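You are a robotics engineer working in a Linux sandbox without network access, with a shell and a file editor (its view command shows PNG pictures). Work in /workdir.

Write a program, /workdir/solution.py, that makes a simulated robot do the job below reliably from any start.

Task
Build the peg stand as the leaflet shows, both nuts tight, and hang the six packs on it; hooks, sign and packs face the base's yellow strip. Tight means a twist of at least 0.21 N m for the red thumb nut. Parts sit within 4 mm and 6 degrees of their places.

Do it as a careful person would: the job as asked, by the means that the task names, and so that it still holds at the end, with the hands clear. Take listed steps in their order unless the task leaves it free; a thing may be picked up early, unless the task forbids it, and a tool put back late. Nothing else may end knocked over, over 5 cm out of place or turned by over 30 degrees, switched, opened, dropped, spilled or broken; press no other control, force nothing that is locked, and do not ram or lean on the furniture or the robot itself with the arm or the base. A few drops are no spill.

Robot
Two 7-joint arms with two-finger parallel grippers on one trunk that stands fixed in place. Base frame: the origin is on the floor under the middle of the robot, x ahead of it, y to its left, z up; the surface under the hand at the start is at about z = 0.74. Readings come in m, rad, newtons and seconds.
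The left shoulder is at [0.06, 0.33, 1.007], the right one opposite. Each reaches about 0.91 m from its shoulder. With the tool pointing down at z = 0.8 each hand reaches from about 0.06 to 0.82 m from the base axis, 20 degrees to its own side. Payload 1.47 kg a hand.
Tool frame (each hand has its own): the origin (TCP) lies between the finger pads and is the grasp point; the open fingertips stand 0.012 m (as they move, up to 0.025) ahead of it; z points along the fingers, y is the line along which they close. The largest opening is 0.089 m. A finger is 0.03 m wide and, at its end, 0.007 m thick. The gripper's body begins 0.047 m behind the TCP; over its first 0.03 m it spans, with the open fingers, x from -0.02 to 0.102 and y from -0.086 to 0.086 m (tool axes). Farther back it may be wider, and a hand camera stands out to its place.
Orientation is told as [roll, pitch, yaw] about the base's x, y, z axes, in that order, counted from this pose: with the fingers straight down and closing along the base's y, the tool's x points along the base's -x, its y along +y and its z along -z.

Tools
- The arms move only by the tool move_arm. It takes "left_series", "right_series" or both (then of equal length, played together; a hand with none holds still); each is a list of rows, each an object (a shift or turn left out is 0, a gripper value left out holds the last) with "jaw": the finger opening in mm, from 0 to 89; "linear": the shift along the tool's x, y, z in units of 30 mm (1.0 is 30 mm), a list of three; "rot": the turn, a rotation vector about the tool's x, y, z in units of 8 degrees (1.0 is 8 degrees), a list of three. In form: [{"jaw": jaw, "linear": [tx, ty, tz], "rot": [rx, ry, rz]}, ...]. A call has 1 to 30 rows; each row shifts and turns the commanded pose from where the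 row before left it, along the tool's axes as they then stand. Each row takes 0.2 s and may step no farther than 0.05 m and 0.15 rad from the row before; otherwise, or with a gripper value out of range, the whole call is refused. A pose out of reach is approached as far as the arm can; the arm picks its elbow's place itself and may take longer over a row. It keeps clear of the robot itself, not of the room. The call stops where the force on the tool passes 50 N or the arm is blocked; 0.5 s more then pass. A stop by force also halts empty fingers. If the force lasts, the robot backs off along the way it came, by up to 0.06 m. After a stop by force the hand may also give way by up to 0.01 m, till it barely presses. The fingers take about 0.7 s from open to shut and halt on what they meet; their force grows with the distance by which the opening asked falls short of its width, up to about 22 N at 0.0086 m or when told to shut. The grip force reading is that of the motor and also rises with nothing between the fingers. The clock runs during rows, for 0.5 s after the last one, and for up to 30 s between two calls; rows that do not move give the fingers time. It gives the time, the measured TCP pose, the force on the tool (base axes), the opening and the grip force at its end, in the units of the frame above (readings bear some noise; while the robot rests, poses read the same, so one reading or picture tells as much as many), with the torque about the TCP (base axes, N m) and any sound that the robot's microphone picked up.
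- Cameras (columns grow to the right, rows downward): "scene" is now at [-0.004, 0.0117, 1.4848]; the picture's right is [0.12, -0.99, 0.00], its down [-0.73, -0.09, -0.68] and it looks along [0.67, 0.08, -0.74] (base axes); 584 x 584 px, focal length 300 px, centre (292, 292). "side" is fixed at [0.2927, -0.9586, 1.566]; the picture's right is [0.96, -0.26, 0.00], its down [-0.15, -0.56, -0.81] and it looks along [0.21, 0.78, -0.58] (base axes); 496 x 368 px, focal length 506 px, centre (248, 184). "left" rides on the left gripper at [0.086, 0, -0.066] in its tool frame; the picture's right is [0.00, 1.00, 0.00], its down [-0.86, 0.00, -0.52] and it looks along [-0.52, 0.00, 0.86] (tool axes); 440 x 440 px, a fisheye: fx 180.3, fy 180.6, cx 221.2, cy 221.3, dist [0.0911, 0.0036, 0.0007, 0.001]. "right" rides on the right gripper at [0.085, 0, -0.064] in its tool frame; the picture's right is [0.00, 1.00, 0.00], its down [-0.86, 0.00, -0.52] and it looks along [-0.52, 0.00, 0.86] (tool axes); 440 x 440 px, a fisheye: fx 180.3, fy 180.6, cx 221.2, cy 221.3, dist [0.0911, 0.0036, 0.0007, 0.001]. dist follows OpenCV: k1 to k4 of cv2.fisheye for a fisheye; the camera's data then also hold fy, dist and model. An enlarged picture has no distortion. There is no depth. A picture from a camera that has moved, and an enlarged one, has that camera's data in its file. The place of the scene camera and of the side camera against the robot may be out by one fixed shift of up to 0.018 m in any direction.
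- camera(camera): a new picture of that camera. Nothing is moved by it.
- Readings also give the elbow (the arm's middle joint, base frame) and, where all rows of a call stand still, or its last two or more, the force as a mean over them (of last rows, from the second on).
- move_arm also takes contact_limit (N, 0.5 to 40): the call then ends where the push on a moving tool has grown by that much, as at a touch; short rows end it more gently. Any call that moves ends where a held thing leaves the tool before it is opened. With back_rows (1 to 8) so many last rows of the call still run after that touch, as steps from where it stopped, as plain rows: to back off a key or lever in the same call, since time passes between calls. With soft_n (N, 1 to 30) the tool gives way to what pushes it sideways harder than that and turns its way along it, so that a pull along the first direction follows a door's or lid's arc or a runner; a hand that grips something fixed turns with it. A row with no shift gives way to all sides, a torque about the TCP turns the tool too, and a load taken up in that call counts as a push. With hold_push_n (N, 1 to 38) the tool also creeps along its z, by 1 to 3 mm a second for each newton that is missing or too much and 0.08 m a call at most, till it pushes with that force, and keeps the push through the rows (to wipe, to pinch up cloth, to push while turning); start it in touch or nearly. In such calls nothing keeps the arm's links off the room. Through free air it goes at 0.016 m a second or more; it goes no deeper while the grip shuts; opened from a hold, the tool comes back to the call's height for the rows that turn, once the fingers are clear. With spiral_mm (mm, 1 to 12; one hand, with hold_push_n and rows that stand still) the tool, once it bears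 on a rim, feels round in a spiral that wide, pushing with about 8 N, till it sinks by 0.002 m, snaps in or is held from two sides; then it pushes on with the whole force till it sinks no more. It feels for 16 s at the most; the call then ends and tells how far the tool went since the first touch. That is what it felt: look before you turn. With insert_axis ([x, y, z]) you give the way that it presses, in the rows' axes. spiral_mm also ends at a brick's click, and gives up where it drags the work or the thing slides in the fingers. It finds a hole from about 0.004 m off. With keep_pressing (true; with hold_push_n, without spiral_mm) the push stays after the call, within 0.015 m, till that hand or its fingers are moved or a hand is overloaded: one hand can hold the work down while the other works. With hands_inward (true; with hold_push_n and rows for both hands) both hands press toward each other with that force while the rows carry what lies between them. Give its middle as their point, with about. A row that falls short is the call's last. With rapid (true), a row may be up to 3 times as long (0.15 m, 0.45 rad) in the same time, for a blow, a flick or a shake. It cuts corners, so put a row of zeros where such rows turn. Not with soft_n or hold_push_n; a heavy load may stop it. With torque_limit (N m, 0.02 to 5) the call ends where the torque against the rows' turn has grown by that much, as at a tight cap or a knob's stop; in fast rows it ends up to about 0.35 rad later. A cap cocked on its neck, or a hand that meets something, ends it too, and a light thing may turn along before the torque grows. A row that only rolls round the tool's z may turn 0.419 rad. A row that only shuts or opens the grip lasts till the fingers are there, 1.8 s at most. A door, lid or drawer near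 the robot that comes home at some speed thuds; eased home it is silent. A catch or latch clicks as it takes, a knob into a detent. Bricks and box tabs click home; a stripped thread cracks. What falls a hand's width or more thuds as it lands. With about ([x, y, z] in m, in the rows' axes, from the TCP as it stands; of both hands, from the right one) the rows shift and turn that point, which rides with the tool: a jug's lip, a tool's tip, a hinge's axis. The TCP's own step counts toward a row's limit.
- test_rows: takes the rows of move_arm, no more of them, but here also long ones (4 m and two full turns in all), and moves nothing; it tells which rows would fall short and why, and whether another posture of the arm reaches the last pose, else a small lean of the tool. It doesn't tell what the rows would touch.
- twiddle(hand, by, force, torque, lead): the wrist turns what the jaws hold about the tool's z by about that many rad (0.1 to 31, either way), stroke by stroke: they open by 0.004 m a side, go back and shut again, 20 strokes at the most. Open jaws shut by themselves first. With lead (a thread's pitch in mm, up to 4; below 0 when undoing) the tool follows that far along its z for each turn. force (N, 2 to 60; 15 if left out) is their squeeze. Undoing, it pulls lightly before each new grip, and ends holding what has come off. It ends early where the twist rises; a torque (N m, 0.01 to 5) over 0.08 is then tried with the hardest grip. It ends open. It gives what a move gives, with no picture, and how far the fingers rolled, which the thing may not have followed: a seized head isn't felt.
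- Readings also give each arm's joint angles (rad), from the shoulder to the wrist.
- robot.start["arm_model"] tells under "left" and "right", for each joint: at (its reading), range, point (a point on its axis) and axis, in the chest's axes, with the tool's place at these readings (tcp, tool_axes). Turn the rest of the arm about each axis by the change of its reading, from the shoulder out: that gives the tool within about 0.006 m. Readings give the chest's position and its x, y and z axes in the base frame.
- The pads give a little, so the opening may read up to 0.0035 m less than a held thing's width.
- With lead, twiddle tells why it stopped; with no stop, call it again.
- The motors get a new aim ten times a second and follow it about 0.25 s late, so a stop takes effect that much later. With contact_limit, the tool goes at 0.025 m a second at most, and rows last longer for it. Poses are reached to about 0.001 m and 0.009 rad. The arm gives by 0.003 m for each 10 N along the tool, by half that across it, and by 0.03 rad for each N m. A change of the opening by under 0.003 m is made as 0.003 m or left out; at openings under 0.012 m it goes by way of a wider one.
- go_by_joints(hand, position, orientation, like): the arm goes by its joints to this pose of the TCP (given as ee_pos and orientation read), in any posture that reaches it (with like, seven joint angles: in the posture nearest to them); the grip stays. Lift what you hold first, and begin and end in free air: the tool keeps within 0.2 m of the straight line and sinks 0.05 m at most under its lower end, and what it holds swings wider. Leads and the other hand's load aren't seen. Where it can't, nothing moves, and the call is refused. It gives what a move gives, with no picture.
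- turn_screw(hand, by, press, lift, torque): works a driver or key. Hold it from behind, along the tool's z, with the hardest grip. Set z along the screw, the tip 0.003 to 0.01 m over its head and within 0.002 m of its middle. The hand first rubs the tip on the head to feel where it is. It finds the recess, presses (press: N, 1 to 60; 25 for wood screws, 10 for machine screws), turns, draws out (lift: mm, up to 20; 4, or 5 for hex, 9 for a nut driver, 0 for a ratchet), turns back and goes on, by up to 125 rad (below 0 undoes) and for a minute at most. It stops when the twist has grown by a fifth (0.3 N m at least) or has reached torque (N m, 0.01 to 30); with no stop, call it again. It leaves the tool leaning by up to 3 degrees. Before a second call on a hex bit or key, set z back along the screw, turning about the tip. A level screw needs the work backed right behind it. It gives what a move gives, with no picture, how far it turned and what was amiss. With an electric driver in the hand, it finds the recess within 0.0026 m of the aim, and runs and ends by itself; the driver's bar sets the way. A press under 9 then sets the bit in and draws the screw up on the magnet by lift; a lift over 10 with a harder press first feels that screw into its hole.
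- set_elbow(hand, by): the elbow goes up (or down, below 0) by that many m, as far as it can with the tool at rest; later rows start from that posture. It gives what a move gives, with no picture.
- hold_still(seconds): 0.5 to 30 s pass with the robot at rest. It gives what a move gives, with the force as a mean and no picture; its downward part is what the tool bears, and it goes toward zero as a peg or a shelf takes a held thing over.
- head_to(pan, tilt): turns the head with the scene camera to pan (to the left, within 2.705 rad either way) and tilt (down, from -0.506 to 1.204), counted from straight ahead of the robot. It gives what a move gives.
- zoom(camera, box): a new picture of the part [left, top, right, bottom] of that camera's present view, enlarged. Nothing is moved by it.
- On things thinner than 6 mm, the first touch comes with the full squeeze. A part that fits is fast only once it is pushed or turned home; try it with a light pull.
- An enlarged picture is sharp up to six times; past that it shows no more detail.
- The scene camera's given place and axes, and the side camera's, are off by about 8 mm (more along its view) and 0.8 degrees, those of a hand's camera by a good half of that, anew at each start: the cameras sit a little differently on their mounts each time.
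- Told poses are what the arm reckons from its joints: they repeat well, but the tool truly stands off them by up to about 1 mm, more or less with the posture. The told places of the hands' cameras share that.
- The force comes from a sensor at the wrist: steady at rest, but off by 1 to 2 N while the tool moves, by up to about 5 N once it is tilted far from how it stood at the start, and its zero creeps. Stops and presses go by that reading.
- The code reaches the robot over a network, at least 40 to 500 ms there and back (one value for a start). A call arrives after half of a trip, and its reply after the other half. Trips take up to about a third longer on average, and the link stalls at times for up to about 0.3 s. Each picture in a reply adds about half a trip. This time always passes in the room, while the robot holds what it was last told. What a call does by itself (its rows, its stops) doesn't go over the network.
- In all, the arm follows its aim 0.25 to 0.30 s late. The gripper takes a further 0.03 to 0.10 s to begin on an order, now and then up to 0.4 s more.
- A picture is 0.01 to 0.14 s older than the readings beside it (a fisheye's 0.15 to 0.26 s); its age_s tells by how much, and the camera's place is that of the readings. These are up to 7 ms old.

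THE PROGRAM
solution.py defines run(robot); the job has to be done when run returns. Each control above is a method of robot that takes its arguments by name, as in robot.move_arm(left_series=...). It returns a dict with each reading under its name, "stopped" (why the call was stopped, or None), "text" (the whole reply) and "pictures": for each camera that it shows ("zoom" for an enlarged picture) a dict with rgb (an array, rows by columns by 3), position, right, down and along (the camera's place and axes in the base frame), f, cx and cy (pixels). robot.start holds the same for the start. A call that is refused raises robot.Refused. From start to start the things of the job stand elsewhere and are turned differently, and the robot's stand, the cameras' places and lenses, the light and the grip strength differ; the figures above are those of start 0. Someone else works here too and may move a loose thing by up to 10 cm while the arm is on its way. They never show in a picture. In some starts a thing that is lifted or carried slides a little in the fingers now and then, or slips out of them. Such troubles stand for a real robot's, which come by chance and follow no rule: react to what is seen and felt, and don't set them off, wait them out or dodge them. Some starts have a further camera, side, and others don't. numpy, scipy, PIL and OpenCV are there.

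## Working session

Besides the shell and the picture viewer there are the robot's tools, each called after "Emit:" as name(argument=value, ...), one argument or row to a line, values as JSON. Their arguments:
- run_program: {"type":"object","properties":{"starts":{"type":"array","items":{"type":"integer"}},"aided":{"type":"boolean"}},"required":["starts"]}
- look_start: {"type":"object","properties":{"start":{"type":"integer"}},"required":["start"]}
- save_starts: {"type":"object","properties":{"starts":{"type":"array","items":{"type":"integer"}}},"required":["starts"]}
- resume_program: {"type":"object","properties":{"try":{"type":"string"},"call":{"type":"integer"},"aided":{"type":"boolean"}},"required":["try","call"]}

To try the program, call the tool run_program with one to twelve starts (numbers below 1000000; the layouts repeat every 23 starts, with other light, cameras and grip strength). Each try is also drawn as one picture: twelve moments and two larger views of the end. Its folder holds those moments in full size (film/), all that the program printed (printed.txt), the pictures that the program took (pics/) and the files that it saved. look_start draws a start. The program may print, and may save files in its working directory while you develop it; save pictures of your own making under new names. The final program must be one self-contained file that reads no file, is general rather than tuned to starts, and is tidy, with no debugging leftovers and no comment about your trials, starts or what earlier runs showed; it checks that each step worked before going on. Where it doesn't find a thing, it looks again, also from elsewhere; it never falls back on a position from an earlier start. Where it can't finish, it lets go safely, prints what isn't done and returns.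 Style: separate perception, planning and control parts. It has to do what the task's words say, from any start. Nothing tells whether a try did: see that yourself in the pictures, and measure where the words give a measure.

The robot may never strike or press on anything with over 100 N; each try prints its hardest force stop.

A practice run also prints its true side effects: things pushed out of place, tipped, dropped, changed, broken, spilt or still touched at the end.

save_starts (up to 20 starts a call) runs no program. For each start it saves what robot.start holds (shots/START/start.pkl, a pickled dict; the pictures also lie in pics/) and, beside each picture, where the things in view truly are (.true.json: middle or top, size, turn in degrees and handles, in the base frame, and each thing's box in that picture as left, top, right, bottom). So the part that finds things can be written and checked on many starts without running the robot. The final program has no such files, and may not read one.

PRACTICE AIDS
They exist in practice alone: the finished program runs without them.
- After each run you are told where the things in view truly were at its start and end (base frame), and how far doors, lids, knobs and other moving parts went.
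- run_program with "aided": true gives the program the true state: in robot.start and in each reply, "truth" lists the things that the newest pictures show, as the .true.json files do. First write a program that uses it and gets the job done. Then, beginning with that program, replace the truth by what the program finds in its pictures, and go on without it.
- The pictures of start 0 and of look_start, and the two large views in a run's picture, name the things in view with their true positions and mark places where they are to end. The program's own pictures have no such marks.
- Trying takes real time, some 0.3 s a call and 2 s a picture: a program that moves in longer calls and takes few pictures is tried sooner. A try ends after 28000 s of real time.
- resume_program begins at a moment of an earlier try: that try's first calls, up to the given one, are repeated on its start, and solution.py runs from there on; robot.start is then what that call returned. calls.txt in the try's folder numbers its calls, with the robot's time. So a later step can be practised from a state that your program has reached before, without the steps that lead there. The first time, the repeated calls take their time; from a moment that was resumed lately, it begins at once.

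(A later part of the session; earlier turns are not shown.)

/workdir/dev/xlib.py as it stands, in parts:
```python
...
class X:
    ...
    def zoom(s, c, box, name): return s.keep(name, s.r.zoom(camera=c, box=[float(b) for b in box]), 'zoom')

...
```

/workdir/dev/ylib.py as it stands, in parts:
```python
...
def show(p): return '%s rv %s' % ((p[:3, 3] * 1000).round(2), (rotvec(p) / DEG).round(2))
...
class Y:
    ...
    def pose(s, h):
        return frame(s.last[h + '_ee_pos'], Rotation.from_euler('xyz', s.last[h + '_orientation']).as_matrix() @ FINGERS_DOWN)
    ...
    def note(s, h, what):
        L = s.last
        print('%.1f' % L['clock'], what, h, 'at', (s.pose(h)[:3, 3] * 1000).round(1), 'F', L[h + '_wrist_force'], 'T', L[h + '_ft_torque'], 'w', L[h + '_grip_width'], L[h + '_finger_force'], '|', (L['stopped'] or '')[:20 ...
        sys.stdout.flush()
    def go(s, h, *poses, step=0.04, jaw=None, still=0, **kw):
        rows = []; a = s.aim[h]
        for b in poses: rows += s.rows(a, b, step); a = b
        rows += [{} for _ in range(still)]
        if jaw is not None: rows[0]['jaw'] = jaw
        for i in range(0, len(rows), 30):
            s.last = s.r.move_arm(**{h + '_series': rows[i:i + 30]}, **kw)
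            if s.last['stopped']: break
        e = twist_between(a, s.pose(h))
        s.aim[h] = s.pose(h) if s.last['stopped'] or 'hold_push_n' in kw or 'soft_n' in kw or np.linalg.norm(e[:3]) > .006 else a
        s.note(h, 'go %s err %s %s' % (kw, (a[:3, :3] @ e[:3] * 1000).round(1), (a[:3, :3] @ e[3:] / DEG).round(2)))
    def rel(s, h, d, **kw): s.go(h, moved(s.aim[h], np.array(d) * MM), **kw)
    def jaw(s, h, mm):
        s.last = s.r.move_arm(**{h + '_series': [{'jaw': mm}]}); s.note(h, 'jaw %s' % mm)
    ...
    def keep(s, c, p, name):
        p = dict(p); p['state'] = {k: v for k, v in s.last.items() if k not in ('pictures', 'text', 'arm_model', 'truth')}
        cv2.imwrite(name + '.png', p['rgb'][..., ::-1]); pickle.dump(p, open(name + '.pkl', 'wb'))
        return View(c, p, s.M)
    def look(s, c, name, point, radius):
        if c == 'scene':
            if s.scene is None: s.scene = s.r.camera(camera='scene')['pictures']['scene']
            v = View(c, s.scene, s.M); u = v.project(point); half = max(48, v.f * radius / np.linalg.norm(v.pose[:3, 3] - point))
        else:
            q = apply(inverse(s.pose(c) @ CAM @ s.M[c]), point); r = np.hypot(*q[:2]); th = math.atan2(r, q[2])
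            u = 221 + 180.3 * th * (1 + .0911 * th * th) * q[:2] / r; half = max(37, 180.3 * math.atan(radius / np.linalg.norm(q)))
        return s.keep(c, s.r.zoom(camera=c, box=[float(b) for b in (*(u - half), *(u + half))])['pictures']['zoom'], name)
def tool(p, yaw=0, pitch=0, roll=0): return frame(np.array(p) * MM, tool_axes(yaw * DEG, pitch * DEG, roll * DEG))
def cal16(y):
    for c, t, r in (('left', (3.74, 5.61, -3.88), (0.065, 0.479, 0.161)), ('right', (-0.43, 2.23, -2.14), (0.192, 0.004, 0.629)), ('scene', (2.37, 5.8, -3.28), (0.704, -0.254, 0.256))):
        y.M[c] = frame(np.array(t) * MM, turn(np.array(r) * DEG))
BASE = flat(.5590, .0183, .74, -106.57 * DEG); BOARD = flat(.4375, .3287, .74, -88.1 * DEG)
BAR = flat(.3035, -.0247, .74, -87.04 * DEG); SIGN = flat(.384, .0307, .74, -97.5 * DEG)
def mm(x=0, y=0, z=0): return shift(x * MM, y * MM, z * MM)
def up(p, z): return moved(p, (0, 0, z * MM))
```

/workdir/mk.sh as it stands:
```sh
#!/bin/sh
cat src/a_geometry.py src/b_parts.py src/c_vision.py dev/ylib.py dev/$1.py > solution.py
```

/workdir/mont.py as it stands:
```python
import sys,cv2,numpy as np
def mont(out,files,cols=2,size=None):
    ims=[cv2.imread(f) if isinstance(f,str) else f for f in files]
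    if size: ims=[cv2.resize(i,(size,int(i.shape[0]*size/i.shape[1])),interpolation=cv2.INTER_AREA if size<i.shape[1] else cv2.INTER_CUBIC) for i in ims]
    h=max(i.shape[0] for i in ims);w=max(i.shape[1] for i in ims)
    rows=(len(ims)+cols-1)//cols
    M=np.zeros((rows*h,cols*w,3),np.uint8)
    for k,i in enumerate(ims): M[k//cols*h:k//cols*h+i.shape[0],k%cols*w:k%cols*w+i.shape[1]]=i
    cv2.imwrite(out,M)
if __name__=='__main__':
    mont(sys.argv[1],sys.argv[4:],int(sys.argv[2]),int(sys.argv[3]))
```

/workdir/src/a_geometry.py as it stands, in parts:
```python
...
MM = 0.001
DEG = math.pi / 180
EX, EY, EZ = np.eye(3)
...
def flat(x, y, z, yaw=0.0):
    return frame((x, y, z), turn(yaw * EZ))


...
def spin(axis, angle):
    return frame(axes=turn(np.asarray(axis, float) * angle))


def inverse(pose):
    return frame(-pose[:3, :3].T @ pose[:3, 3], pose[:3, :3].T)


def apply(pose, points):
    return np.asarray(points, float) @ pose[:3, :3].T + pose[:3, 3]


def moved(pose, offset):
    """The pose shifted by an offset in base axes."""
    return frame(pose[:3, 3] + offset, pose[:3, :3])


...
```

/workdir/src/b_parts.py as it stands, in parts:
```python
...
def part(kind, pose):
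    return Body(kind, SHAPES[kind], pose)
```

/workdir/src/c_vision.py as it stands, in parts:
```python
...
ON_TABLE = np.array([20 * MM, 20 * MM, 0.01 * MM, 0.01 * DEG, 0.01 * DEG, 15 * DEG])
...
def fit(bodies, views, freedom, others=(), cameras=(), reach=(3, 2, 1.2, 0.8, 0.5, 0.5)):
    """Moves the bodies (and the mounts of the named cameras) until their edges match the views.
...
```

```bash
cd /workdir/runs/009_start16 && cut -c1-520 log.txt; python3 ../../mont.py /tmp/a.png 5 330 pre0.png al0.png als0.png in0.png done0.png pre1.png al1.png als1.png in1.png done1.png
```

```text
3.4 go {} err [ 0.3  0.2 -0.2] [-0.16 -0.06 -0.07] right at [ 300.3 -619.8 1079.8] F [-0.1, 0.2, -0.1] T [-0.03, -0.02, 0.0] w 0.0888 0.0 |  {}
8.7 go {} err [ 0.2  0.4 -0.1] [-0.22 -0.12  0.29] left at [ 519.1  286.8 1012.9] F [-0.1, -0.1, -0.3] T [0.01, -0.03, -0.01] w 0.0403 0.0 |  {}
10.2 go {} err [ 0.1  0.1 -0.7] [-0.17 -0.01  0.  ] left at [519.  286.5 922.3] F [-0.4, 0.4, -0.3] T [-0.06, -0.06, 0.01] w 0.0403 0.1 |  {}
12.2 go {} err [-0.3 -0.2 -0.1] [-0.17 -0.12  0.12] left at [518.6 286.2 892.9] F [-0.2, 0.0, 0.2] T [0.0, -0.02, 0.01] w 0.0403 0.1 |  {}
13.7 jaw 0 left at [518.4 286.2 893. ] F [-0.2, 0.0, 0.1] T [0.0, 0.01, 0.01] w 0.0161 27.1 |  {}
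15.4 go {} err [-0.3  0.  -0.1] [-0.17 -0.01  0.  ] left at [518.6 286.4 922.9] F [-0.2, 0.1, -0.1] T [0.0, 0.01, -0.01] w 0.0055 26.9 |  {}
16.5 go {} err [-0.5 -0.8 -1.3] [-0.17 -0.01  0.12] left at [518.4 285.6 951.7] F [0.1, 0.1, -0.9] T [-0.03, 0.01, -0.01] w 0.0055 26.8 |  {}
18.6 go {} err [-3.4  0.3 -2. ] [ 0.83  1.97 -0.14] left at [631.  131.8 927. ] F [-6.3, 3.1, 1.2] T [0.36, 0.86, -0.03] w 0.0079 28.3 |  {}
[0.5113 0.1811] [ 0.27  0.31 -0.  ] rv [ 0.   -0.   -0.38] [  0.25 -10.35  36.21] rv [-1.88  0.22  0.23]
21.5 go {} err [-4.  -0.4 -4.3] [ 0.77  2.16 -0.15] left at [640.4 128.3 926.5] F [-6.2, 2.6, -0.9] T [0.38, 0.91, -0.02] w 0.0101 28.2 |  {}
23.4 go {'contact_limit': 5} err [-4.5 -0.1 31.4] [ 1.39  3.23 -0.42] left at [639.9 128.6 920.2] F [-4.8, 2.8, 3.2] T [0.36, 0.76, -0.03] w 0.0091 28.2 | stopped in row 5 (left hand): the force on the tool changed by as much as was asked; the commanded pose now lies on the row's line, as far along as the tool got {'stopped in row 5 (left hand)': "the force on the tool changed by as much as was asked; the commanded pose now lies on the row's line, as far along as the tool got"}
41.1 go {'hold_push_n': 15, 'spiral_mm': 4} err [ 1.4  0.7 -1.2] [ 0.   -0.    3.78] left at [641.3 129.3 919. ] F [-5.2, 2.1, 6.5] T [0.36, 0.89, 0.01] w 0.0096 27.5 |  {'the left tool went since the first touch': [0.0012, 0.0009, -0.0011]}
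0.007, 1.34]
left_wrist_force: [-5.2, 2.1, 6.5]
left_mean force: [-5.29, 1.88, 6.98]
left_ft_torque: [0.36, 0.89, 0.01]
left_grip_width: 0.0096
left_finger_force: 27.5
left_joint angles: [0.311, 0.592, 0.031, 1.347, -0.017, 1.264, -1.457]
left_elbow: [0.2571, 0.2649, 1.2211]
right_ee_pos: [0.3002, -0.6193, 1.0799]
right_orientation: [0.0, -0.003, -1.223]
right_wrist_force: [0.1, -0.1, 0.0]
right_mean force: [-0.03, -0.07, 0.11]
right_ft_torque: [0.02, 0.0, 0.0]
right_grip_width: 0.0888
right_finger_force: 0.1
right_joint angles: [0.522, -0.803, -0.923, 2.021, -0.616, 1.655, -2.203]
right_elbow: [-0.0831, -0.46, 1.2331]
left joints allow a turn about the tool's z of: [1.745, -4.887]
the left tool went since the first touch: [0.0012, 0.0009, -0.0011]
chest position: [-0.0001, -0.0001, 1.0072]
chest axes: [[1.0, 0.0, 0.0003], [0.0, 1.0, 0.0], [-0.0003, 0.0, 1.0]]
head pan, tilt: [0.0, 0.88]
43.4 go {'hold_push_n': 25} err [ 2.  -0.8 -0.3] [-0.05 -0.7   0.11] left at [643.3 128.5 918.7] F [-5.4, 2.7, 24.1] T [0.47, 1.17, 0.04] w 0.0103 28.3 |  {}
45.7 jaw 40 left at [642.2 128.  919.6] F [0.0, 0.1, -0.2] T [-0.02, -0.01, 0.01] w 0.0396 0.1 |  {}
47.8 go {} err [ -2.1   2.3 -18.9] [-0.46 -0.72  0.22] left at [641.2 130.8 974.8] F [0.0, 0.1, -0.1] T [-0.01, 0.0, -0.01] w 0.0396 0.0 |  {}
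51.8 go {} err [ 1.4 -0.5  0.8] [-0.    0.11 -0.28] left at [ 517.4  375.8 1013.8] F [0.0, -0.1, 0.0] T [0.0, 0.0, 0.0] w 0.0396 0.0 |  {}
54.1 go {} err [ 1.4 -0.7  0.8] [ 0.    0.   -0.28] left at [517.4 375.6 923.8] F [-0.1, -0.1, 0.0] T [0.01, -0.01, -0.01] w 0.0396 0.1 |  {}
56.0 go {} err [ 1.1 -0.   0.1] [-0.12  0.11 -0.28] left at [517.1 376.3 893.1] F [0.1, 0.0, -0.1] T [-0.01, 0.01, 0.0] w 0.0396 0.1 |  {}
57.5 jaw 0 left at [517.  376.2 894.2] F [-0.2, 0.1, 0.1] T [-0.03, 0.04, 0.0] w 0.0161 27.8 |  {}
59.3 go {} err [ 0.9 -0.   0.9] [ 0.   0.  -0.4] left at [516.9 376.3 923.9] F [0.0, 0.1, -1.0] T [-0.01, -0.01, -0.01] w 0.0161 27.8 |  {}
60.5 go {} err [ 0.2 -0.   0.4] [-0.    0.11 -0.4 ] left at [516.2 376.3 953.4] F [-0.1, -0.2, -1.3] T [0.03, 0.0, 0.0] w 0.0161 28.0 |  {}
64.3 go {} err [-1.1 -1.1  1.4] [-0.16 -0.13 -0.32] left at [ 559.2 -118.8  930.4] F [0.1, 0.1, -1.0] T [-0.01, 0.01, 0.0] w 0.0161 27.8 |  {}
[0.752  0.5709] [-0.09 -0.77  0.  ] rv [ 0.  -0.  -0.1] [ 1.29  0.4  38.34] rv [-0.02 -0.44 -0.21]
66.7 go {} err [-0.5 -0.6  1.6] [-0.16 -0.13 -0.32] left at [ 559.3 -118.4  930.3] F [-0.1, 0.0, -0.9] T [0.0, -0.02, -0.01] w 0.0161 27.7 |  {}
68.5 go {'contact_limit': 5} err [-1.3 -0.  36.4] [-0.14 -0.08 -0.32] left at [ 558.5 -117.8  923.1] F [-0.2, 0.4, -0.2] T [0.02, 0.06, -0.01] w 0.0161 27.9 | stopped in row 5 (left hand): the force on the tool changed by as much as was asked; the commanded pose now lies on the row's line, as far along as the tool got {'stopped in row 5 (left hand)': "the force on the tool changed by as much as was asked; the commanded pose now lies on the row's line, as far along as the tool got"}
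73.3 go {'hold_push_n': 15, 'spiral_mm': 4} err [  1.2  -0.5 -31.3] [ 0.45  0.7  -0.11] left at [ 559.7 -118.3  891.8] F [-0.3, 0.3, -0.3] T [0.0, 0.0, -0.01] w 0.0161 28.0 | stopped in row 7 (left hand): it sank and bears again, or is held from two sides; the commanded pose is now the measured one {'the left tool went since the first touch': [0.001, -0.0004, -0.0314], 'stopped in row 7 (left hand)': 'it sank and bears again, or is held from two sides; the commanded pose is now the measured one'}

left_grip_width: 0.0161
left_finger_force: 28.0
left_joint angles: [0.623, 0.817, 0.187, 1.073, -0.138, 1.274, -1.073]
left_elbow: [0.2559, 0.177, 1.1702]
right_ee_pos: [0.3003, -0.6195, 1.0799]
right_orientation: [0.0, -0.003, -1.223]
right_wrist_force: [-0.1, -0.1, 0.1]
right_mean force: [-0.03, -0.02, 0.13]
right_ft_torque: [0.01, -0.01, 0.0]
right_grip_width: 0.0888
right_finger_force: 0.1
right_joint angles: [0.52, -0.803, -0.923, 2.021, -0.616, 1.655, -2.203]
right_elbow: [-0.0831, -0.46, 1.2331]
left joints allow a turn about the tool's z of: [2.094, -4.363]
the left tool went since the first touch: [0.001, -0.0004, -0.0314]
chest position: [-0.0001, -0.0003, 1.0068]
chest axes: [[1.0, 0.0, 0.0], [0.0, 1.0, 0.0], [0.0, 0.0, 1.0]]
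head pan, tilt: [0.0, 0.88]
stopped in row 7 (left hand): it sank and bears again, or is held from two sides; the commanded pose is now the measured one
75.6 go {'hold_push_n': 25} err [-0.  -0.7 -0.6] [-0.39 -0.3  -0.11] left at [ 559.7 -119.   891.2] F [-8.9, 7.7, 23.7] T [0.21, 0.35, -0.05] w 0.0161 28.0 |  {}
78.0 jaw 40 left at [ 559.7 -119.   891.1] F [-0.2, 0.1, -0.3] T [-0.02, -0.03, -0.01] w 0.0401 0.0 |  {}
80.0 go {} err [ -0.    0.3 -20.2] [ 0.07  0.22 -0.06] left at [ 559.7 -118.7  946. ] F [-0.1, -0.1, -0.1] T [0.01, -0.01, 0.01] w 0.0401 0.0 |  {}
```

View /tmp/a.png

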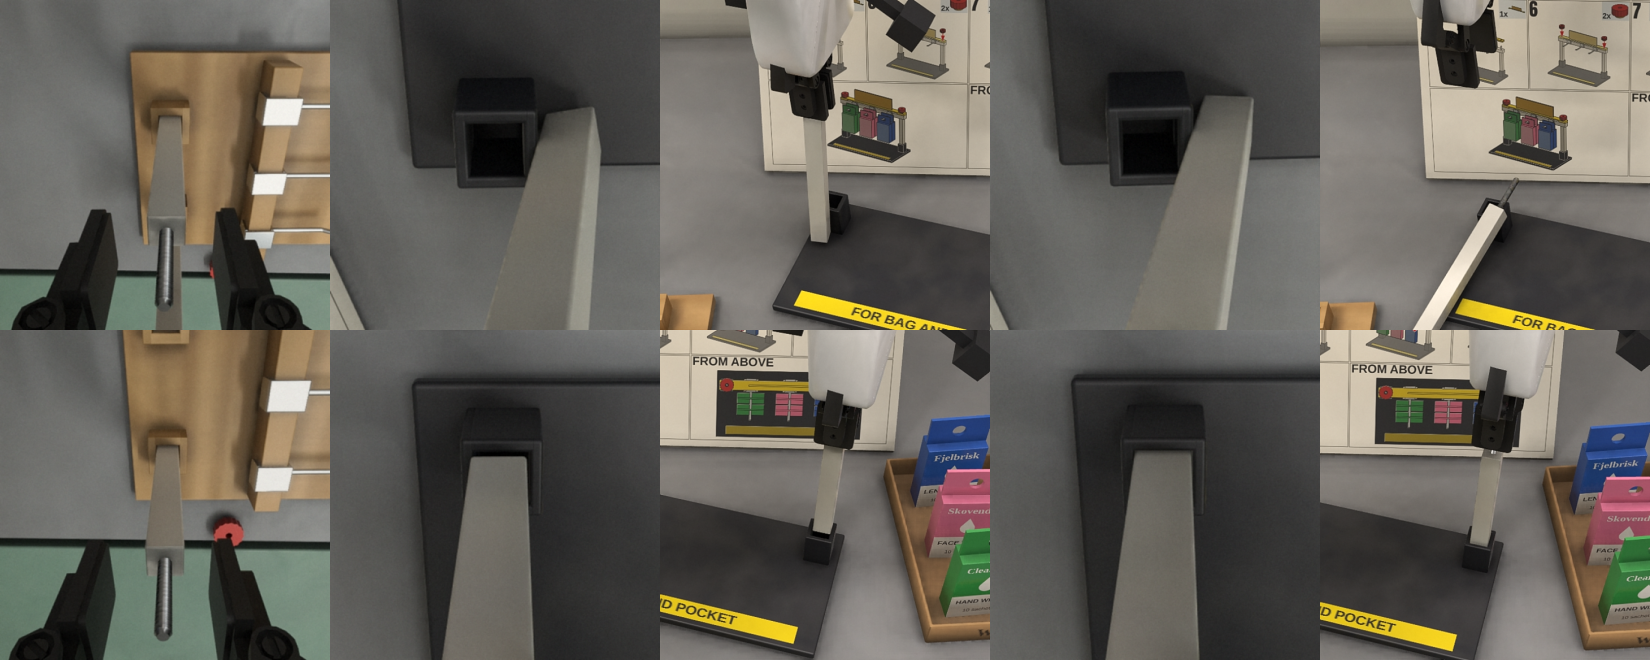

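```bash
cd /workdir && python3 - <<'E'
s=open('dev/ylib.py').read()
a=s.index("        print('%.1f' % L['clock']"); b=s.index("        sys.stdout.flush()",a)
s=s[:a]+'''        ex = {k[-30:]: v for k, v in L.items() if not k.startswith(('left_', 'right_', 'chest', 'head', 'stopped')) and k not in ('text', 'pictures', 'clock', 'truth', 'arm_model') and 'allow' not in k}
        print('%.0f' % L['clock'], what, (s.pose(h)[:3, 3] * 1000).round(1), 'F', *L[h + '_wrist_force'], 'T', *L[h + '_ft_torque'], 'w', round(L[h + '_grip_width'] * 1000, 1), (L['stopped'] or '').split(';')[0][11:130], ex or '')
'''+s[b:]
s=s.replace("'go %s err %s %s' % (kw, (a[:3, :3] @ e[:3] * 1000).round(1), (a[:3, :3] @ e[3:] / DEG).round(2))","'go %s e%s' % (list(kw.values()) or '', (a[:3, :3] @ e[:3] * 1000).round(1))")
s=s.replace("        s.note(h, 'go %s e","        if kw or loud or s.last['stopped'] or np.linalg.norm(e[:3]) > .002: s.note(h, 'go %s e").replace("still=0, **kw):\n        rows = []","still=0, loud=False, **kw):\n        rows = []")
open('dev/ylib.py','w').write(s)
E
cat > dev/e7.py <<'E'
TAB = np.array([2 * MM, 2 * MM, 1e-5, 1e-4, 1e-4, .3 * DEG]); HELD = np.array([1 * MM, 1 * MM, 1 * MM, .5 * DEG, .5 * DEG, .3 * DEG])
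def grab(y, h, T, jaw, lift=60):
    for k in range(3):
        y.go(h, up(T, 30), jaw=jaw); y.go(h, T, step=.02); y.jaw(h, 0); w = y.last[h + '_grip_width']
        for i in range(3): y.rel(h, (0, 0, 10), step=.01, loud=True)
        if abs(y.last[h + '_grip_width'] - w) < .002: break
        y.jaw(h, jaw)
    y.rel(h, (0, 0, lift - 30))
def run(robot):
    sys.stdout = open('log.txt', 'w')
    y = Y(robot); cal16(y)
    y.go('right', tool([300, -620, 1080], -70)); y.last = robot.head_to(pan=0.0, tilt=0.88)
    for i, (px, sx) in enumerate([(45, -130), (-45, 130)]):
        P = BOARD @ mm(px, 80, 12); G = tool([0, 0, 141], 180)
        y.go('left', up(y.aim['left'], 30), up(P @ G, 120), jaw=40)
        grab(y, 'left', P @ G, 40)
        S = BASE @ mm(sx, 40, 10)
        y.go('left', up(S @ G, 50), up(S @ G, 38))
        b = part('base', BASE.copy()); p = part('post', y.pose('left') @ inverse(G))
        vs = [y.look('left', 'al%d' % i, apply(S, (0, 0, .05)), .04), y.look('scene', 'als%d' % i, apply(S, (0, 0, .08)), .1)]
        print(fit([b, p], vs, np.array([TAB, HELD])), show(inverse(BASE) @ b.pose), show(inverse(b.pose @ mm(sx, 40, 10)) @ p.pose))
        y.go('left', moved(y.pose('left'), (b.pose @ mm(sx, 40, 48))[:3, 3] - p.position), loud=True)
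        y.rel('left', (0, 0, -42), step=.004, contact_limit=5)
        y.go('left', y.aim['left'], still=6, hold_push_n=15, spiral_mm=4)
        y.jaw('left', 40); y.rel('left', (0, 0, 55)); y.go('left', tool([420, 200, 1020], 90))
    posts = [part('post', BASE @ mm(sx, 40, 10)) for sx in (-130, 130)]; b = part('base', BASE.copy())
    G = tool([0, 0, 27], 180)
    y.go('left', up(BAR @ G, 200)); grab(y, 'left', BAR @ G, 45, 250)
    S = BASE @ mm(0, 40, 155)
    y.go('left', up(S @ G, 42))
    p = part('bar', y.pose('left') @ inverse(G))
    vs = [y.look('left', 'bar0', apply(S, (-.13, 0, .03)), .04), y.look('left', 'bar1', apply(S, (.13, 0, .03)), .04), y.look('scene', 'bar2', apply(S, (-.13, 0, -.04)), .1), y.look('scene', 'bar3', apply(S, (.13, 0, -.04)), .1)]
    POST = np.array([.3 * MM, .3 * MM, .3 * MM, .7 * DEG, .7 * DEG, 1 * DEG])
    print(fit([b, p] + posts, vs, np.array([TAB, HELD, POST, POST])), show(inverse(BASE) @ b.pose), show(inverse(BASE) @ p.pose), [apply(inverse(p.pose) @ q.pose, (0, 0, .181)) * 1000 for q in posts])
    y.rel('left', (0, 0, -46), step=.004, contact_limit=5)
    y.look('scene', 'bar4', apply(S, (0, 0, -.04)), .18)
    y.go('left', y.aim['left'], still=6, hold_push_n=10, spiral_mm=4)
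    y.look('scene', 'bar5', apply(S, (0, 0, -.04)), .18)
    sys.stdout.flush()
E
./mk.sh e7; python3 -c "import solution"
```

```text
(no output)
```

Emit:
run_program(
  starts=[16],
)

```text
start 16: the program crashed; ended at 102 s after 55 calls; force stops 0; side effects: pegs bar is still touched; picture: runs/010_start16/film.png
truly, at the start (base frame, m): peg stand base middle [0.559, 0.018, 0.762], turned -107.0 degrees; white post middle [0.516, 0.376, 0.842], turned -89.0 degrees; white post middle [0.518, 0.286, 0.842], turned -89.0 degrees; cross bar middle [0.303, -0.023, 0.748], turned -88.0 degrees; header sign middle [0.384, 0.032, 0.766], turned -98.0 degrees; peg hook middle [0.406, 0.388, 0.775], turned -89.0 degrees; green hand wipes pack middle [0.502, -0.252, 0.798], turned -85.0 degrees; green hand wipes pack middle [0.636, -0.336, 0.798], turned -90.0 degrees; peg hook middle [0.407, 0.328, 0.775], turned -89.0 degrees; pink face wipes pack middle [0.506, -0.342, 0.798], turned -85.0 degrees; pink face wipes pack middle [0.566, -0.249, 0.798], turned -90.0 degrees; peg hook middle [0.409, 0.268, 0.775], turned -89.0 degrees; blue lens wipes pack middle [0.631, -0.246, 0.798], turned -85.0 degrees; blue lens wipes pack middle [0.571, -0.339, 0.798], turned -90.0 degrees; red thumb nut middle [0.457, 0.461, 0.748], turned 43.0 degrees; red thumb nut middle [0.302, 0.319, 0.76], turned -31.0 degrees
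truly, at the end (base frame, m): peg stand base middle [0.558, 0.019, 0.762], turned -107.0 degrees; white post middle [0.559, -0.117, 0.84], turned -107.0 degrees; white post middle [0.634, 0.131, 0.84], turned -107.0 degrees; cross bar middle [0.599, 0.008, 0.946], turned -107.0 degrees; header sign middle [0.384, 0.032, 0.766], turned -98.0 degrees; peg hook middle [0.406, 0.388, 0.775], turned -89.0 degrees; green hand wipes pack middle [0.502, -0.252, 0.798], turned -85.0 degrees; green hand wipes pack middle [0.636, -0.336, 0.798], turned -90.0 degrees; peg hook middle [0.407, 0.328, 0.775], turned -89.0 degrees; pink face wipes pack middle [0.506, -0.342, 0.798], turned -85.0 degrees; pink face wipes pack middle [0.566, -0.249, 0.798], turned -90.0 degrees; peg hook middle [0.409, 0.268, 0.775], turned -89.0 degrees; blue lens wipes pack middle [0.631, -0.246, 0.798], turned -85.0 degrees; blue lens wipes pack middle [0.571, -0.339, 0.798], turned -90.0 degrees; red thumb nut middle [0.457, 0.461, 0.748], turned 43.0 degrees; red thumb nut middle [0.302, 0.319, 0.76], turned -31.0 degrees
Traceback (most recent call last):
  File "solution.py", line 528, in run
    vs = [y.look('left', 'bar0', apply(S, (-.13, 0, .03)), .04), y.look('left', 'bar1', apply(S, (.13, 0, .03)), .04), y.look('scene', 'bar2', apply(S, (-.13, 0, -.04)), .1), y.look('scene', 'bar3', apply(S, (.13, 0, -.04)), .1)]
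                                                                 ~~~~~~^^^^^^^^^^^^^^^^^^^^^^^^^^^^^^^^^^^^^^^^^^^^^^
  File "solution.py", line 488, in look
    return s.keep(c, s.r.zoom(camera=c, box=[float(b) for b in (*(u - half), *(u + half))])['pictures']['zoom'], name)
                     ~~~~~~~~^^^^^^^^^^^^^^^^^^^^^^^^^^^^^^^^^^^^^^^^^^^^^^^^^^^^^^^^^^^^^^
Refused: -19.979477043326447 is not a number from 0 to 440
```

```bash
cd /workdir/runs/010_start16 && cut -c1-330 log.txt; python3 ../../mont.py /tmp/a.png 3 440 bar?.png
```

```text
12 jaw 0 [518.7 286.4 892.6] F -0.1 0.1 -0.1 T -0.02 -0.01 0.01 w 16.1  
13 go  e[ 0.3 -0.1 -0.5] [519.2 286.3 902.5] F -0.4 -0.1 -0.9 T 0.01 0.03 -0.01 w 16.1  
14 go  e[ 0.1 -0.1  0. ] [519.  286.3 913. ] F 0.1 0.0 -1.1 T 0.0 0.02 -0.01 w 16.1  
16 go  e[-0.2  0.4 -0.3] [518.7 286.8 922.7] F -0.2 0.1 -1.3 T -0.03 -0.02 0.0 w 16.1  
[0.5163 0.5152] [ 0.46  0.22 -0.  ] rv [ 0.   0.  -0.4] [-1.02 -1.08 37.36] rv [-0.14 -0.52  0.55]
22 go  e[ 0.4  0.1 -0.2] [635.6 130.2 929.3] F -0.1 0.0 -0.9 T 0.0 -0.02 0.0 w 16.1  
26 go [5] e[0.4 0.2 3. ] [635.6 130.3 890.5] F -0.3 0.2 0.2 T -0.01 -0.02 0.0 w 16.1 row 11 (left hand): the force on the tool changed by as much as was asked 
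33 go [15, 4] e[-2.5  0.2 -0.1] [633.1 130.5 890.4] F 0.0 -0.2 -0.3 T 0.01 0.03 -0.01 w 16.1 row 7 (left hand): it sank and bears again, or is held from two sides {'ool went since the first touch': [-0.0023, 0.0003, -0.0001]}
35 jaw 40 [633.2 130.5 890.4] F 0.0 -0.3 -0.3 T 0.04 0.0 -0.01 w 40.1  
45 jaw 0 [516.5 376.4 892.9] F -0.1 0.0 0.2 T 0.02 0.0 -0.01 w 16.1  
46 go  e[ 0.7  0.3 -1.1] [516.7 376.6 901.9] F 0.0 -0.2 -1.2 T 0.03 0.0 -0.01 w 16.1  
48 go  e[0.4 0.2 0. ] [516.4 376.5 913. ] F 0.0 -0.1 -0.9 T 0.01 -0.01 -0.01 w 16.1  
49 go  e[0.2 0.1 0.3] [516.2 376.4 923.3] F -0.2 0.0 0.2 T -0.01 0.01 -0.01 w 5.5 row 2 (left hand): the held thing left the tool 
51 jaw 40 [516.2 376.4 923.3] F 0.1 0.0 -0.3 T -0.01 0.0 -0.01 w 40.1  
54 jaw 0 [516.2 376.5 893. ] F 0.0 0.0 -0.1 T 0.01 -0.01 0.0 w 16.1  
56 go  e[0.3 0.3 0. ] [516.3 376.6 903. ] F 0.2 -0.2 -1.2 T 0.03 0.03 -0.01 w 16.1  
57 go  e[0.8 0.4 0.3] [516.8 376.7 913.3] F 0.1 0.1 -1.1 T -0.02 0.0 -0.02 w 16.1  
58 go  e[-0.1  0.4 -0.3] [515.9 376.7 922.7] F 0.1 0.2 -1.0 T -0.02 0.01 -0.01 w 16.1  
[0.7863 0.513 ] [-0.48 -1.5   0.  ] rv [-0.   -0.    0.23] [ 0.7   2.26 37.21] rv [0.21 0.28 0.02]
66 go  e[-0.   0.8 -0.3] [ 558.8 -115.8  929.6] F 0.0 0.2 -1.0 T -0.01 0.0 0.0 w 16.1  
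69 go [5] e[0.1 0.5 3. ] [ 558.9 -116.1  890.9] F -0.5 -0.2 0.1 T -0.01 0.08 -0.01 w 16.1 row 11 (left hand): the force on the tool changed by as much as was asked 
77 go [15, 4] e[-0.4  1.2 -0. ] [ 558.5 -114.9  890.9] F -0.6 0.0 -0.2 T 0.0 0.1 -0.02 w 16.1 row 7 (left hand): it sank and bears again, or is held from two sides {'ool went since the first touch': [-0.0005, 0.0012, -0.0002]}
78 jaw 40 [ 558.4 -114.9  890.8] F -0.1 0.0 -0.3 T 0.0 -0.01 0.0 w 40.1  
86 go  e[ 1.   0.1 -1.8] [304.5 -24.6 965.2] F -0.1 0.0 0.1 T -0.01 0.0 -0.02 w 40.1  
88 go  e[ 1.9  0.2 -1.4] [305.4 -24.5 795.6] F -0.2 -0.2 0.0 T 0.02 -0.03 0.0 w 45.1  
90 go  e[ 1.6 -0.5 -2.1] [305.1 -25.2 764.9] F -0.1 -0.1 -0.2 T 0.03 -0.02 0.0 w 45.1  
92 jaw 0 [304.8 -25.1 765.7] F -0.1 0.2 -0.2 T -0.04 -0.01 -0.01 w 24.7  
93 go  e[ 0.6 -0.3 -1.8] [304.1 -25.  775.2] F -0.4 0.0 -1.8 T -0.01 -0.06 -0.01 w 24.7  
94 go  e[ 0.8 -0.1 -1.1] [304.3 -24.8 785.9] F 0.0 0.2 -1.8 T -0.02 -0.02 0.01 w 24.7  
96 go  e[ 1.  -0.5 -1.4] [304.5 -25.2 795.6] F -0.3 -0.1 -1.8 T 0.03 -0.05 -0.02 w 24.7  
```

```bash
cd /workdir && python3 - <<'E'
s=open('dev/ylib.py').read()
s=s.replace("        return s.keep(c, s.r.zoom(camera=c, box=","        u = np.clip(u, half, (584 if c == 'scene' else 440) - half)\n        return s.keep(c, s.r.zoom(camera=c, box=")
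s+='''
TAB = np.array([2 * MM, 2 * MM, 1e-5, 1e-4, 1e-4, .3 * DEG]); HELD = np.array([1 * MM, 1 * MM, 1 * MM, .5 * DEG, .5 * DEG, .3 * DEG])
POST = np.array([.3 * MM, .3 * MM, .3 * MM, .7 * DEG, .7 * DEG, 1 * DEG])
def grab(y, h, T, jaw, lift=60):
    for k in range(3):
        y.go(h, up(T, 30), jaw=jaw); y.go(h, T, step=.02); y.jaw(h, 0); w = y.last[h + '_grip_width']
        y.rel(h, (0, 0, 30), step=.01, loud=True)
        if abs(y.last[h + '_grip_width'] - w) < .002: break
        y.jaw(h, jaw)
    y.rel(h, (0, 0, lift - 30))
'''
open('dev/ylib.py','w').write(s)
E
cat > dev/e8.py <<'E'
def run(robot):
    sys.stdout = open('log.txt', 'w')
    y = Y(robot); cal16(y)
    posts = [part('post', BASE @ mm(sx, 40, 10)) for sx in (-130, 130)]; b = part('base', BASE.copy())
    G = tool([0, 0, 26], 180)
    S = BASE @ mm(0, 40, 155)
    p = part('bar', y.pose('left') @ inverse(G))
    vs = [y.look('left', 'bar0', apply(S, (-.13, 0, .03)), .04), y.look('left', 'bar1', apply(S, (.13, 0, .03)), .04), y.look('scene', 'bar2', apply(S, (-.13, 0, -.04)), .1), y.look('scene', 'bar3', apply(S, (.13, 0, -.04)), .1)]
    print(fit([b, p] + posts, vs, np.array([TAB, HELD, POST, POST])), show(inverse(BASE) @ b.pose), show(inverse(BASE) @ p.pose), [apply(inverse(p.pose) @ q.pose, (0, 0, .181)) * 1000 for q in posts])
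    y.go('left', up(S @ G, -4), step=.004, contact_limit=5)
    y.look('scene', 'bar4', apply(S, (0, 0, -.04)), .18)
    if y.pose('left')[2, 3] > (S @ G)[2, 3] + .004:
        y.go('left', y.aim['left'], still=6, hold_push_n=10, spiral_mm=4)
        y.look('scene', 'bar5', apply(S, (0, 0, -.04)), .18)
    y.jaw('left', 45); y.rel('left', (0, 0, 60))
    G = tool([0, 0, 17], 180)
    for i, (px, sx) in enumerate([(60, -80), (0, 0), (-60, 80)]):
        P = BOARD @ mm(px, 0, 43); S = BASE @ mm(sx, 40, 171)
        y.go('left', up(P @ G, 190)); y.go('left', up(P @ G, 30)); y.look('left', 'hk%da' % i, apply(P, (0, -.02, 0)), .05)
        grab(y, 'left', P @ G, 45, 190)
        y.go('left', up(S @ G, 45), up(S @ G, 22)); y.look('left', 'hk%db' % i, apply(S, (0, -.0, 0.01)), .04)
        y.go('left', up(S @ G, -4), step=.004, contact_limit=5); y.look('left', 'hk%dc' % i, apply(S, (0, -.0, 0.0)), .04)
        if y.pose('left')[2, 3] > (S @ G)[2, 3] + .003:
            y.go('left', y.aim['left'], still=6, hold_push_n=10, spiral_mm=4)
        y.jaw('left', 45); y.rel('left', (0, 0, 50)); y.look('left', 'hk%dd' % i, apply(S, (0, -.02, 0.0)), .05)
    sys.stdout.flush()
E
./mk.sh e8; python3 -c "import solution"; tail -3 runs/010_start16/calls.txt
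```

```text
52 98.0 s move_arm
53 100.7 s move_arm
54 101.1 s zoom
```

Emit:
resume_program(
  try="010_start16",
  call=53,
)

```text
start 16: the program ran to its end; ended at 227 s after 58 calls; force stops 0; side effects: pegs hook is still touched; picture: runs/011_start16/film.png
truly, at the start (base frame, m): peg stand base middle [0.559, 0.018, 0.762], turned -107.0 degrees; white post middle [0.516, 0.376, 0.842], turned -89.0 degrees; white post middle [0.518, 0.286, 0.842], turned -89.0 degrees; cross bar middle [0.303, -0.023, 0.748], turned -88.0 degrees; header sign middle [0.384, 0.032, 0.766], turned -98.0 degrees; peg hook middle [0.406, 0.388, 0.775], turned -89.0 degrees; green hand wipes pack middle [0.502, -0.252, 0.798], turned -85.0 degrees; green hand wipes pack middle [0.636, -0.336, 0.798], turned -90.0 degrees; peg hook middle [0.407, 0.328, 0.775], turned -89.0 degrees; pink face wipes pack middle [0.506, -0.342, 0.798], turned -85.0 degrees; pink face wipes pack middle [0.566, -0.249, 0.798], turned -90.0 degrees; peg hook middle [0.409, 0.268, 0.775], turned -89.0 degrees; blue lens wipes pack middle [0.631, -0.246, 0.798], turned -85.0 degrees; blue lens wipes pack middle [0.571, -0.339, 0.798], turned -90.0 degrees; red thumb nut middle [0.457, 0.461, 0.748], turned 43.0 degrees; red thumb nut middle [0.302, 0.319, 0.76], turned -31.0 degrees
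truly, at the end (base frame, m): peg stand base middle [0.558, 0.019, 0.762], turned -107.0 degrees; white post middle [0.558, -0.117, 0.841], turned -107.0 degrees; white post middle [0.634, 0.131, 0.84], turned -107.0 degrees; cross bar middle [0.595, 0.007, 0.903], turned -107.0 degrees; header sign middle [0.384, 0.032, 0.766], turned -98.0 degrees; peg hook middle [0.566, -0.068, 0.933], turned -107.0 degrees; green hand wipes pack middle [0.502, -0.252, 0.798], turned -85.0 degrees; green hand wipes pack middle [0.636, -0.336, 0.798], turned -90.0 degrees; peg hook middle [0.566, 0.016, 0.904], turned -107.0 degrees; pink face wipes pack middle [0.506, -0.342, 0.798], turned -85.0 degrees; pink face wipes pack middle [0.566, -0.249, 0.798], turned -90.0 degrees; peg hook middle [0.589, 0.093, 0.904], turned -107.0 degrees; blue lens wipes pack middle [0.631, -0.246, 0.798], turned -85.0 degrees; blue lens wipes pack middle [0.571, -0.339, 0.798], turned -90.0 degrees; red thumb nut middle [0.457, 0.461, 0.748], turned 43.0 degrees; red thumb nut middle [0.302, 0.319, 0.76], turned -31.0 degrees
```

```bash
cd /workdir/runs/011_start16 && cut -c1-260 log.txt; python3 ../../mont.py /tmp/a.png 6 280 bar?.png hk*.png
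```

```text
[0.9301 0.3743 0.8397 0.7834] [-0.33 -1.21 -0.  ] rv [-0.   -0.    0.36] [  0.34  41.04 198.43] rv [ 0.26 -0.21  0.31] [array([-131.7248,   -2.8886,   -6.9781]), array([128.3571,  -2.4317,  -7.9084])]
106 go [5] e[ 0.2 -0.4 22.3] [597.5   6.5 939.3] F -0.2 0.0 0.5 T 0.01 0.02 0.01 w 24.7 row 9 (left hand): the force on the tool changed by as much as was asked 
125 go [10, 4] e[ -3.   -3.6 -19. ] [594.5   2.9 920.3] F -0.3 0.5 1.1 T -0.03 -0.01 0.0 w 24.7 row 7 (left hand): it sank and bears again, or is held from two sides {'ool went since the first touch': [-0.0038, -0.0027, -0.0191]}
127 jaw 45 [594.4   2.9 920.2] F -0.2 0.1 0.0 T -0.01 -0.03 0.0 w 44.4  
137 jaw 0 [439.9 268.8 799.4] F 0.0 0.5 0.1 T -0.06 0.0 -0.01 w 26.4  
138 go  e[ 0.1  0.1 -0.7] [439.6 268.8 829.3] F 0.0 0.1 -0.3 T -0.01 -0.01 -0.01 w 26.4  
146 go [5] e[ 0.  -0.6  4.2] [620.2  83.  928.2] F -0.4 0.0 0.7 T -0.03 -0.01 -0.01 w 26.4 row 7 (left hand): the force on the tool changed by as much as was asked 
148 jaw 45 [620.1  83.1 928.2] F -0.1 0.2 0.1 T -0.03 -0.01 -0.01 w 44.9  
160 jaw 0 [436.8 328.1 799.8] F 0.1 0.3 0.2 T -0.04 0.0 -0.01 w 26.9  
162 go  e[-1.  -0.6 -0.3] [436.5 328.1 829.7] F 0.0 0.2 -0.2 T -0.03 -0.01 -0.01 w 26.9  
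169 go [5] e[ 0.8  0.  20.8] [598.1   6.9 944.8] F 0.1 0.2 0.1 T -0.03 0.02 -0.02 w 26.4 row 4 (left hand): the force on the tool changed by as much as was asked 
183 go [10, 4] e[ -3.9   0.8 -16.1] [594.2   7.7 928.7] F 0.2 0.4 0.9 T -0.05 0.0 -0.01 w 26.4 row 7 (left hand): it sank and bears again, or is held from two sides {'ool went since the first touch': [-0.0043, 0.0008, -0.0162]}
184 jaw 45 [594.1   7.6 928.6] F -0.1 0.3 0.1 T -0.05 -0.01 -0.01 w 44.9  
196 jaw 0 [436.  388.  799.2] F 0.0 0.2 0.1 T -0.06 0.0 -0.01 w 26.4  
197 go  e[ 0.6 -0.8 -0.5] [436.1 387.9 829.5] F 0.2 0.1 -0.3 T -0.02 0.0 -0.02 w 26.4  
205 go [5] e[ 0.2 -0.9 20.2] [574.7 -70.7 944.2] F -0.2 0.2 0.6 T -0.01 -0.02 -0.01 w 26.4 row 4 (left hand): the force on the tool changed by as much as was asked 
224 go [10, 4] e[ 1.2 -0.7 -0.2] [575.9 -71.4 944. ] F -1.4 -0.3 7.0 T 0.06 0.1 0.0 w 26.4  {'ool went since the first touch': [0.0009, -0.0006, 0.0]}
225 jaw 45 [576.4 -70.9 944.1] F -0.2 0.3 -0.1 T -0.05 -0.03 -0.01 w 44.9  
226 go  e[-0.   1.5 -7.4] [575.9 -69.9 986.6] F 0.2 0.3 -0.7 T -0.06 0.02 -0.01 w 44.9  
```

View /tmp/a.png

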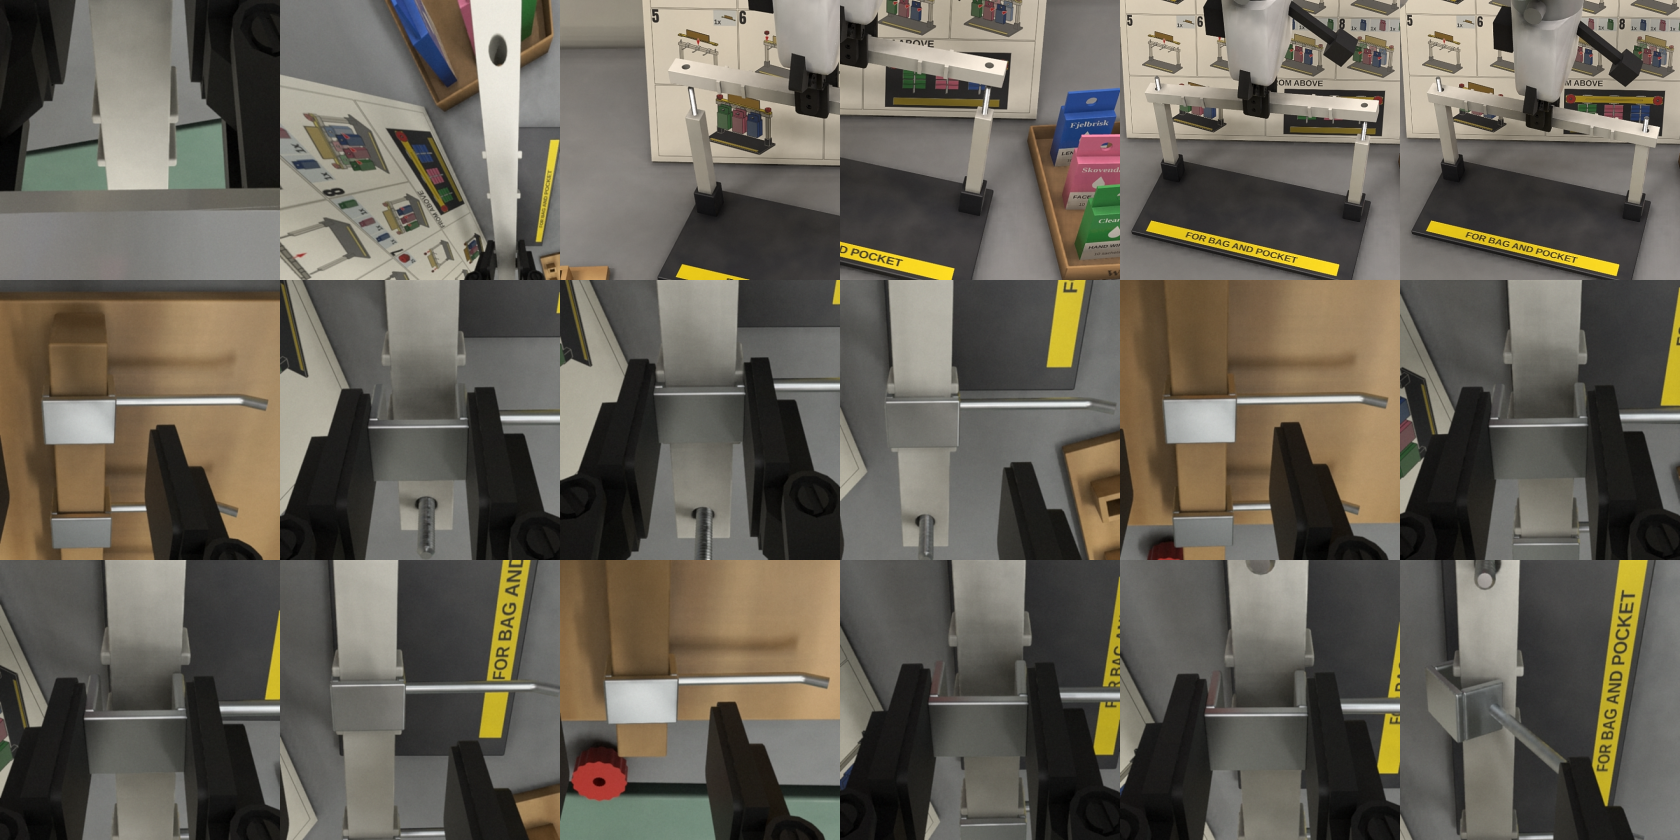

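```bash
cd /workdir && tail -12 runs/011_start16/calls.txt | tr '\n' ';'; sed -i 's/-12.85/-13.2/g; s/12.85/13.2/g' src/b_parts.py
cat > dev/e9.py <<'E'
def align(y, h, name, held, target, G, seat, views, hover):
    held.pose = y.pose(h) @ inverse(G)
    vs = [y.look(c, name + str(k), apply(target.pose @ seat, np.array(p) * MM), r * MM) for k, (c, p, r) in enumerate(views)]
    s = fit([target, held], vs, np.array([[2 * MM, 2 * MM, 1 * MM, .3 * DEG, .3 * DEG, .5 * DEG], HELD]))
    print(name, s, show(inverse(target.pose @ seat) @ held.pose), 'in hand', show(inverse(y.pose(h) @ inverse(G)) @ held.pose))
    T = target.pose @ seat @ inverse(held.pose) @ y.pose(h)
    y.go(h, up(T, hover), loud=True)
    return T
def run(robot):
    sys.stdout = open('log.txt', 'w')
    y = Y(robot); cal16(y)
    BASE[:3, 3] += (-.002, 0, 0)
    bar = part('bar', BASE @ mm(0, 40, 155)); G = tool([0, 0, 17], 180)
    T = align(y, 'left', 'hk', part('hook', None), bar, G, mm(80, 0, 16), [('left', (0, 0, 0), 45), ('scene', (0, 0, 0), 80)], 20)
    y.go('left', up(T, -3), step=.004, contact_limit=5)
    if y.pose('left')[2, 3] > T[2, 3] + .003: y.go('left', y.aim['left'], still=6, hold_push_n=10, spiral_mm=4)
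    y.jaw('left', 45); y.rel('left', (0, 0, 30))
    G = tool([0, 0, 38], 180)
    y.go('left', up(SIGN @ G, 200)); grab(y, 'left', SIGN @ G, 25, 230)
    y.go('left', up(bar.pose @ mm(0, 0, 16) @ G, 26))
    T = align(y, 'left', 'sg', part('sign', None), bar, G, mm(0, 0, 16), [('left', (100, 0, 0), 60), ('left', (0, 0, 0), 60), ('scene', (-130, 0, 0), 80), ('scene', (130, 0, 0), 80)], 23)
    y.go('left', up(T, -3), step=.004, contact_limit=5)
    if y.pose('left')[2, 3] > T[2, 3] + .003: y.go('left', y.aim['left'], still=6, hold_push_n=10, spiral_mm=4)
    y.jaw('left', 25); y.rel('left', (0, 0, 50))
    y.look('scene', 'sgdone', bar.position, .18)
    G = tool([0, 0, 28], 0); N = flat(.302, .319, .752, 90 * DEG)
    y.go('left', up(N @ G, 220)); y.go('left', up(N @ G, 30), jaw=50); v = y.look('left', 'nutpre', N[:3, 3], .03)
    n = part('nut', N); print(fit([n], [v], ON_TABLE), show(n.pose)); N = flat(*n.position, 90 * DEG)
    grab(y, 'left', N @ G, 50, 220)
    y.go('left', up(bar.pose @ mm(-130, 0, 36) @ spin(EZ, math.pi) @ G, 5))
    T = align(y, 'left', 'nt', part('nut', None), part('sign', bar.pose @ mm(0, 0, 16)), G, mm(-130, 0, 20) @ spin(EZ, math.pi), [('left', (0, 0, 0), 40), ('scene', (0, 0, 0), 80)], 3)
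    y.go('left', up(T, -12), step=.003, contact_limit=4)
    y.look('scene', 'nt2', apply(bar.pose, (-.13, 0, .03)), .05)
    sys.stdout.flush()
E
./mk.sh e9; python3 -c "import solution"
```

```text
100 194.1 s move_arm;101 195.7 s move_arm;102 197.4 s move_arm;103 199.3 s move_arm;104 203.0 s move_arm;105 203.3 s zoom;106 205.3 s move_arm;107 205.7 s zoom;108 223.5 s move_arm;109 225.2 s move_arm;110 226.5 s move_arm;111 227.0 s zoom;
```

Emit:
resume_program(
  try="011_start16",
  call=104,
)

```text
start 16: the program ran to its end; ended at 256 s after 37 calls; force stops 0; side effects: pegs nut is still touched; picture: runs/012_start16/film.png
truly, at the start (base frame, m): peg stand base middle [0.559, 0.018, 0.762], turned -107.0 degrees; white post middle [0.516, 0.376, 0.842], turned -89.0 degrees; white post middle [0.518, 0.286, 0.842], turned -89.0 degrees; cross bar middle [0.303, -0.023, 0.748], turned -88.0 degrees; header sign middle [0.384, 0.032, 0.766], turned -98.0 degrees; peg hook middle [0.406, 0.388, 0.775], turned -89.0 degrees; green hand wipes pack middle [0.502, -0.252, 0.798], turned -85.0 degrees; green hand wipes pack middle [0.636, -0.336, 0.798], turned -90.0 degrees; peg hook middle [0.407, 0.328, 0.775], turned -89.0 degrees; pink face wipes pack middle [0.506, -0.342, 0.798], turned -85.0 degrees; pink face wipes pack middle [0.566, -0.249, 0.798], turned -90.0 degrees; peg hook middle [0.409, 0.268, 0.775], turned -89.0 degrees; blue lens wipes pack middle [0.631, -0.246, 0.798], turned -85.0 degrees; blue lens wipes pack middle [0.571, -0.339, 0.798], turned -90.0 degrees; red thumb nut middle [0.457, 0.461, 0.748], turned 43.0 degrees; red thumb nut middle [0.302, 0.319, 0.76], turned -31.0 degrees
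truly, at the end (base frame, m): peg stand base middle [0.558, 0.019, 0.762], turned -107.0 degrees; white post middle [0.559, -0.117, 0.84], turned -107.0 degrees; white post middle [0.633, 0.131, 0.841], turned -107.0 degrees; cross bar middle [0.595, 0.007, 0.903], turned -107.0 degrees; header sign middle [0.596, 0.008, 0.938], turned -107.0 degrees; peg hook middle [0.543, -0.061, 0.904], turned -106.0 degrees; green hand wipes pack middle [0.502, -0.252, 0.798], turned -85.0 degrees; green hand wipes pack middle [0.636, -0.336, 0.798], turned -90.0 degrees; peg hook middle [0.566, 0.016, 0.904], turned -107.0 degrees; pink face wipes pack middle [0.506, -0.342, 0.798], turned -85.0 degrees; pink face wipes pack middle [0.566, -0.249, 0.798], turned -90.0 degrees; peg hook middle [0.59, 0.093, 0.904], turned -107.0 degrees; blue lens wipes pack middle [0.631, -0.246, 0.798], turned -85.0 degrees; blue lens wipes pack middle [0.571, -0.339, 0.798], turned -90.0 degrees; red thumb nut middle [0.457, 0.461, 0.748], turned 43.0 degrees; red thumb nut middle [0.633, 0.131, 0.933], turned -47.0 degrees
```

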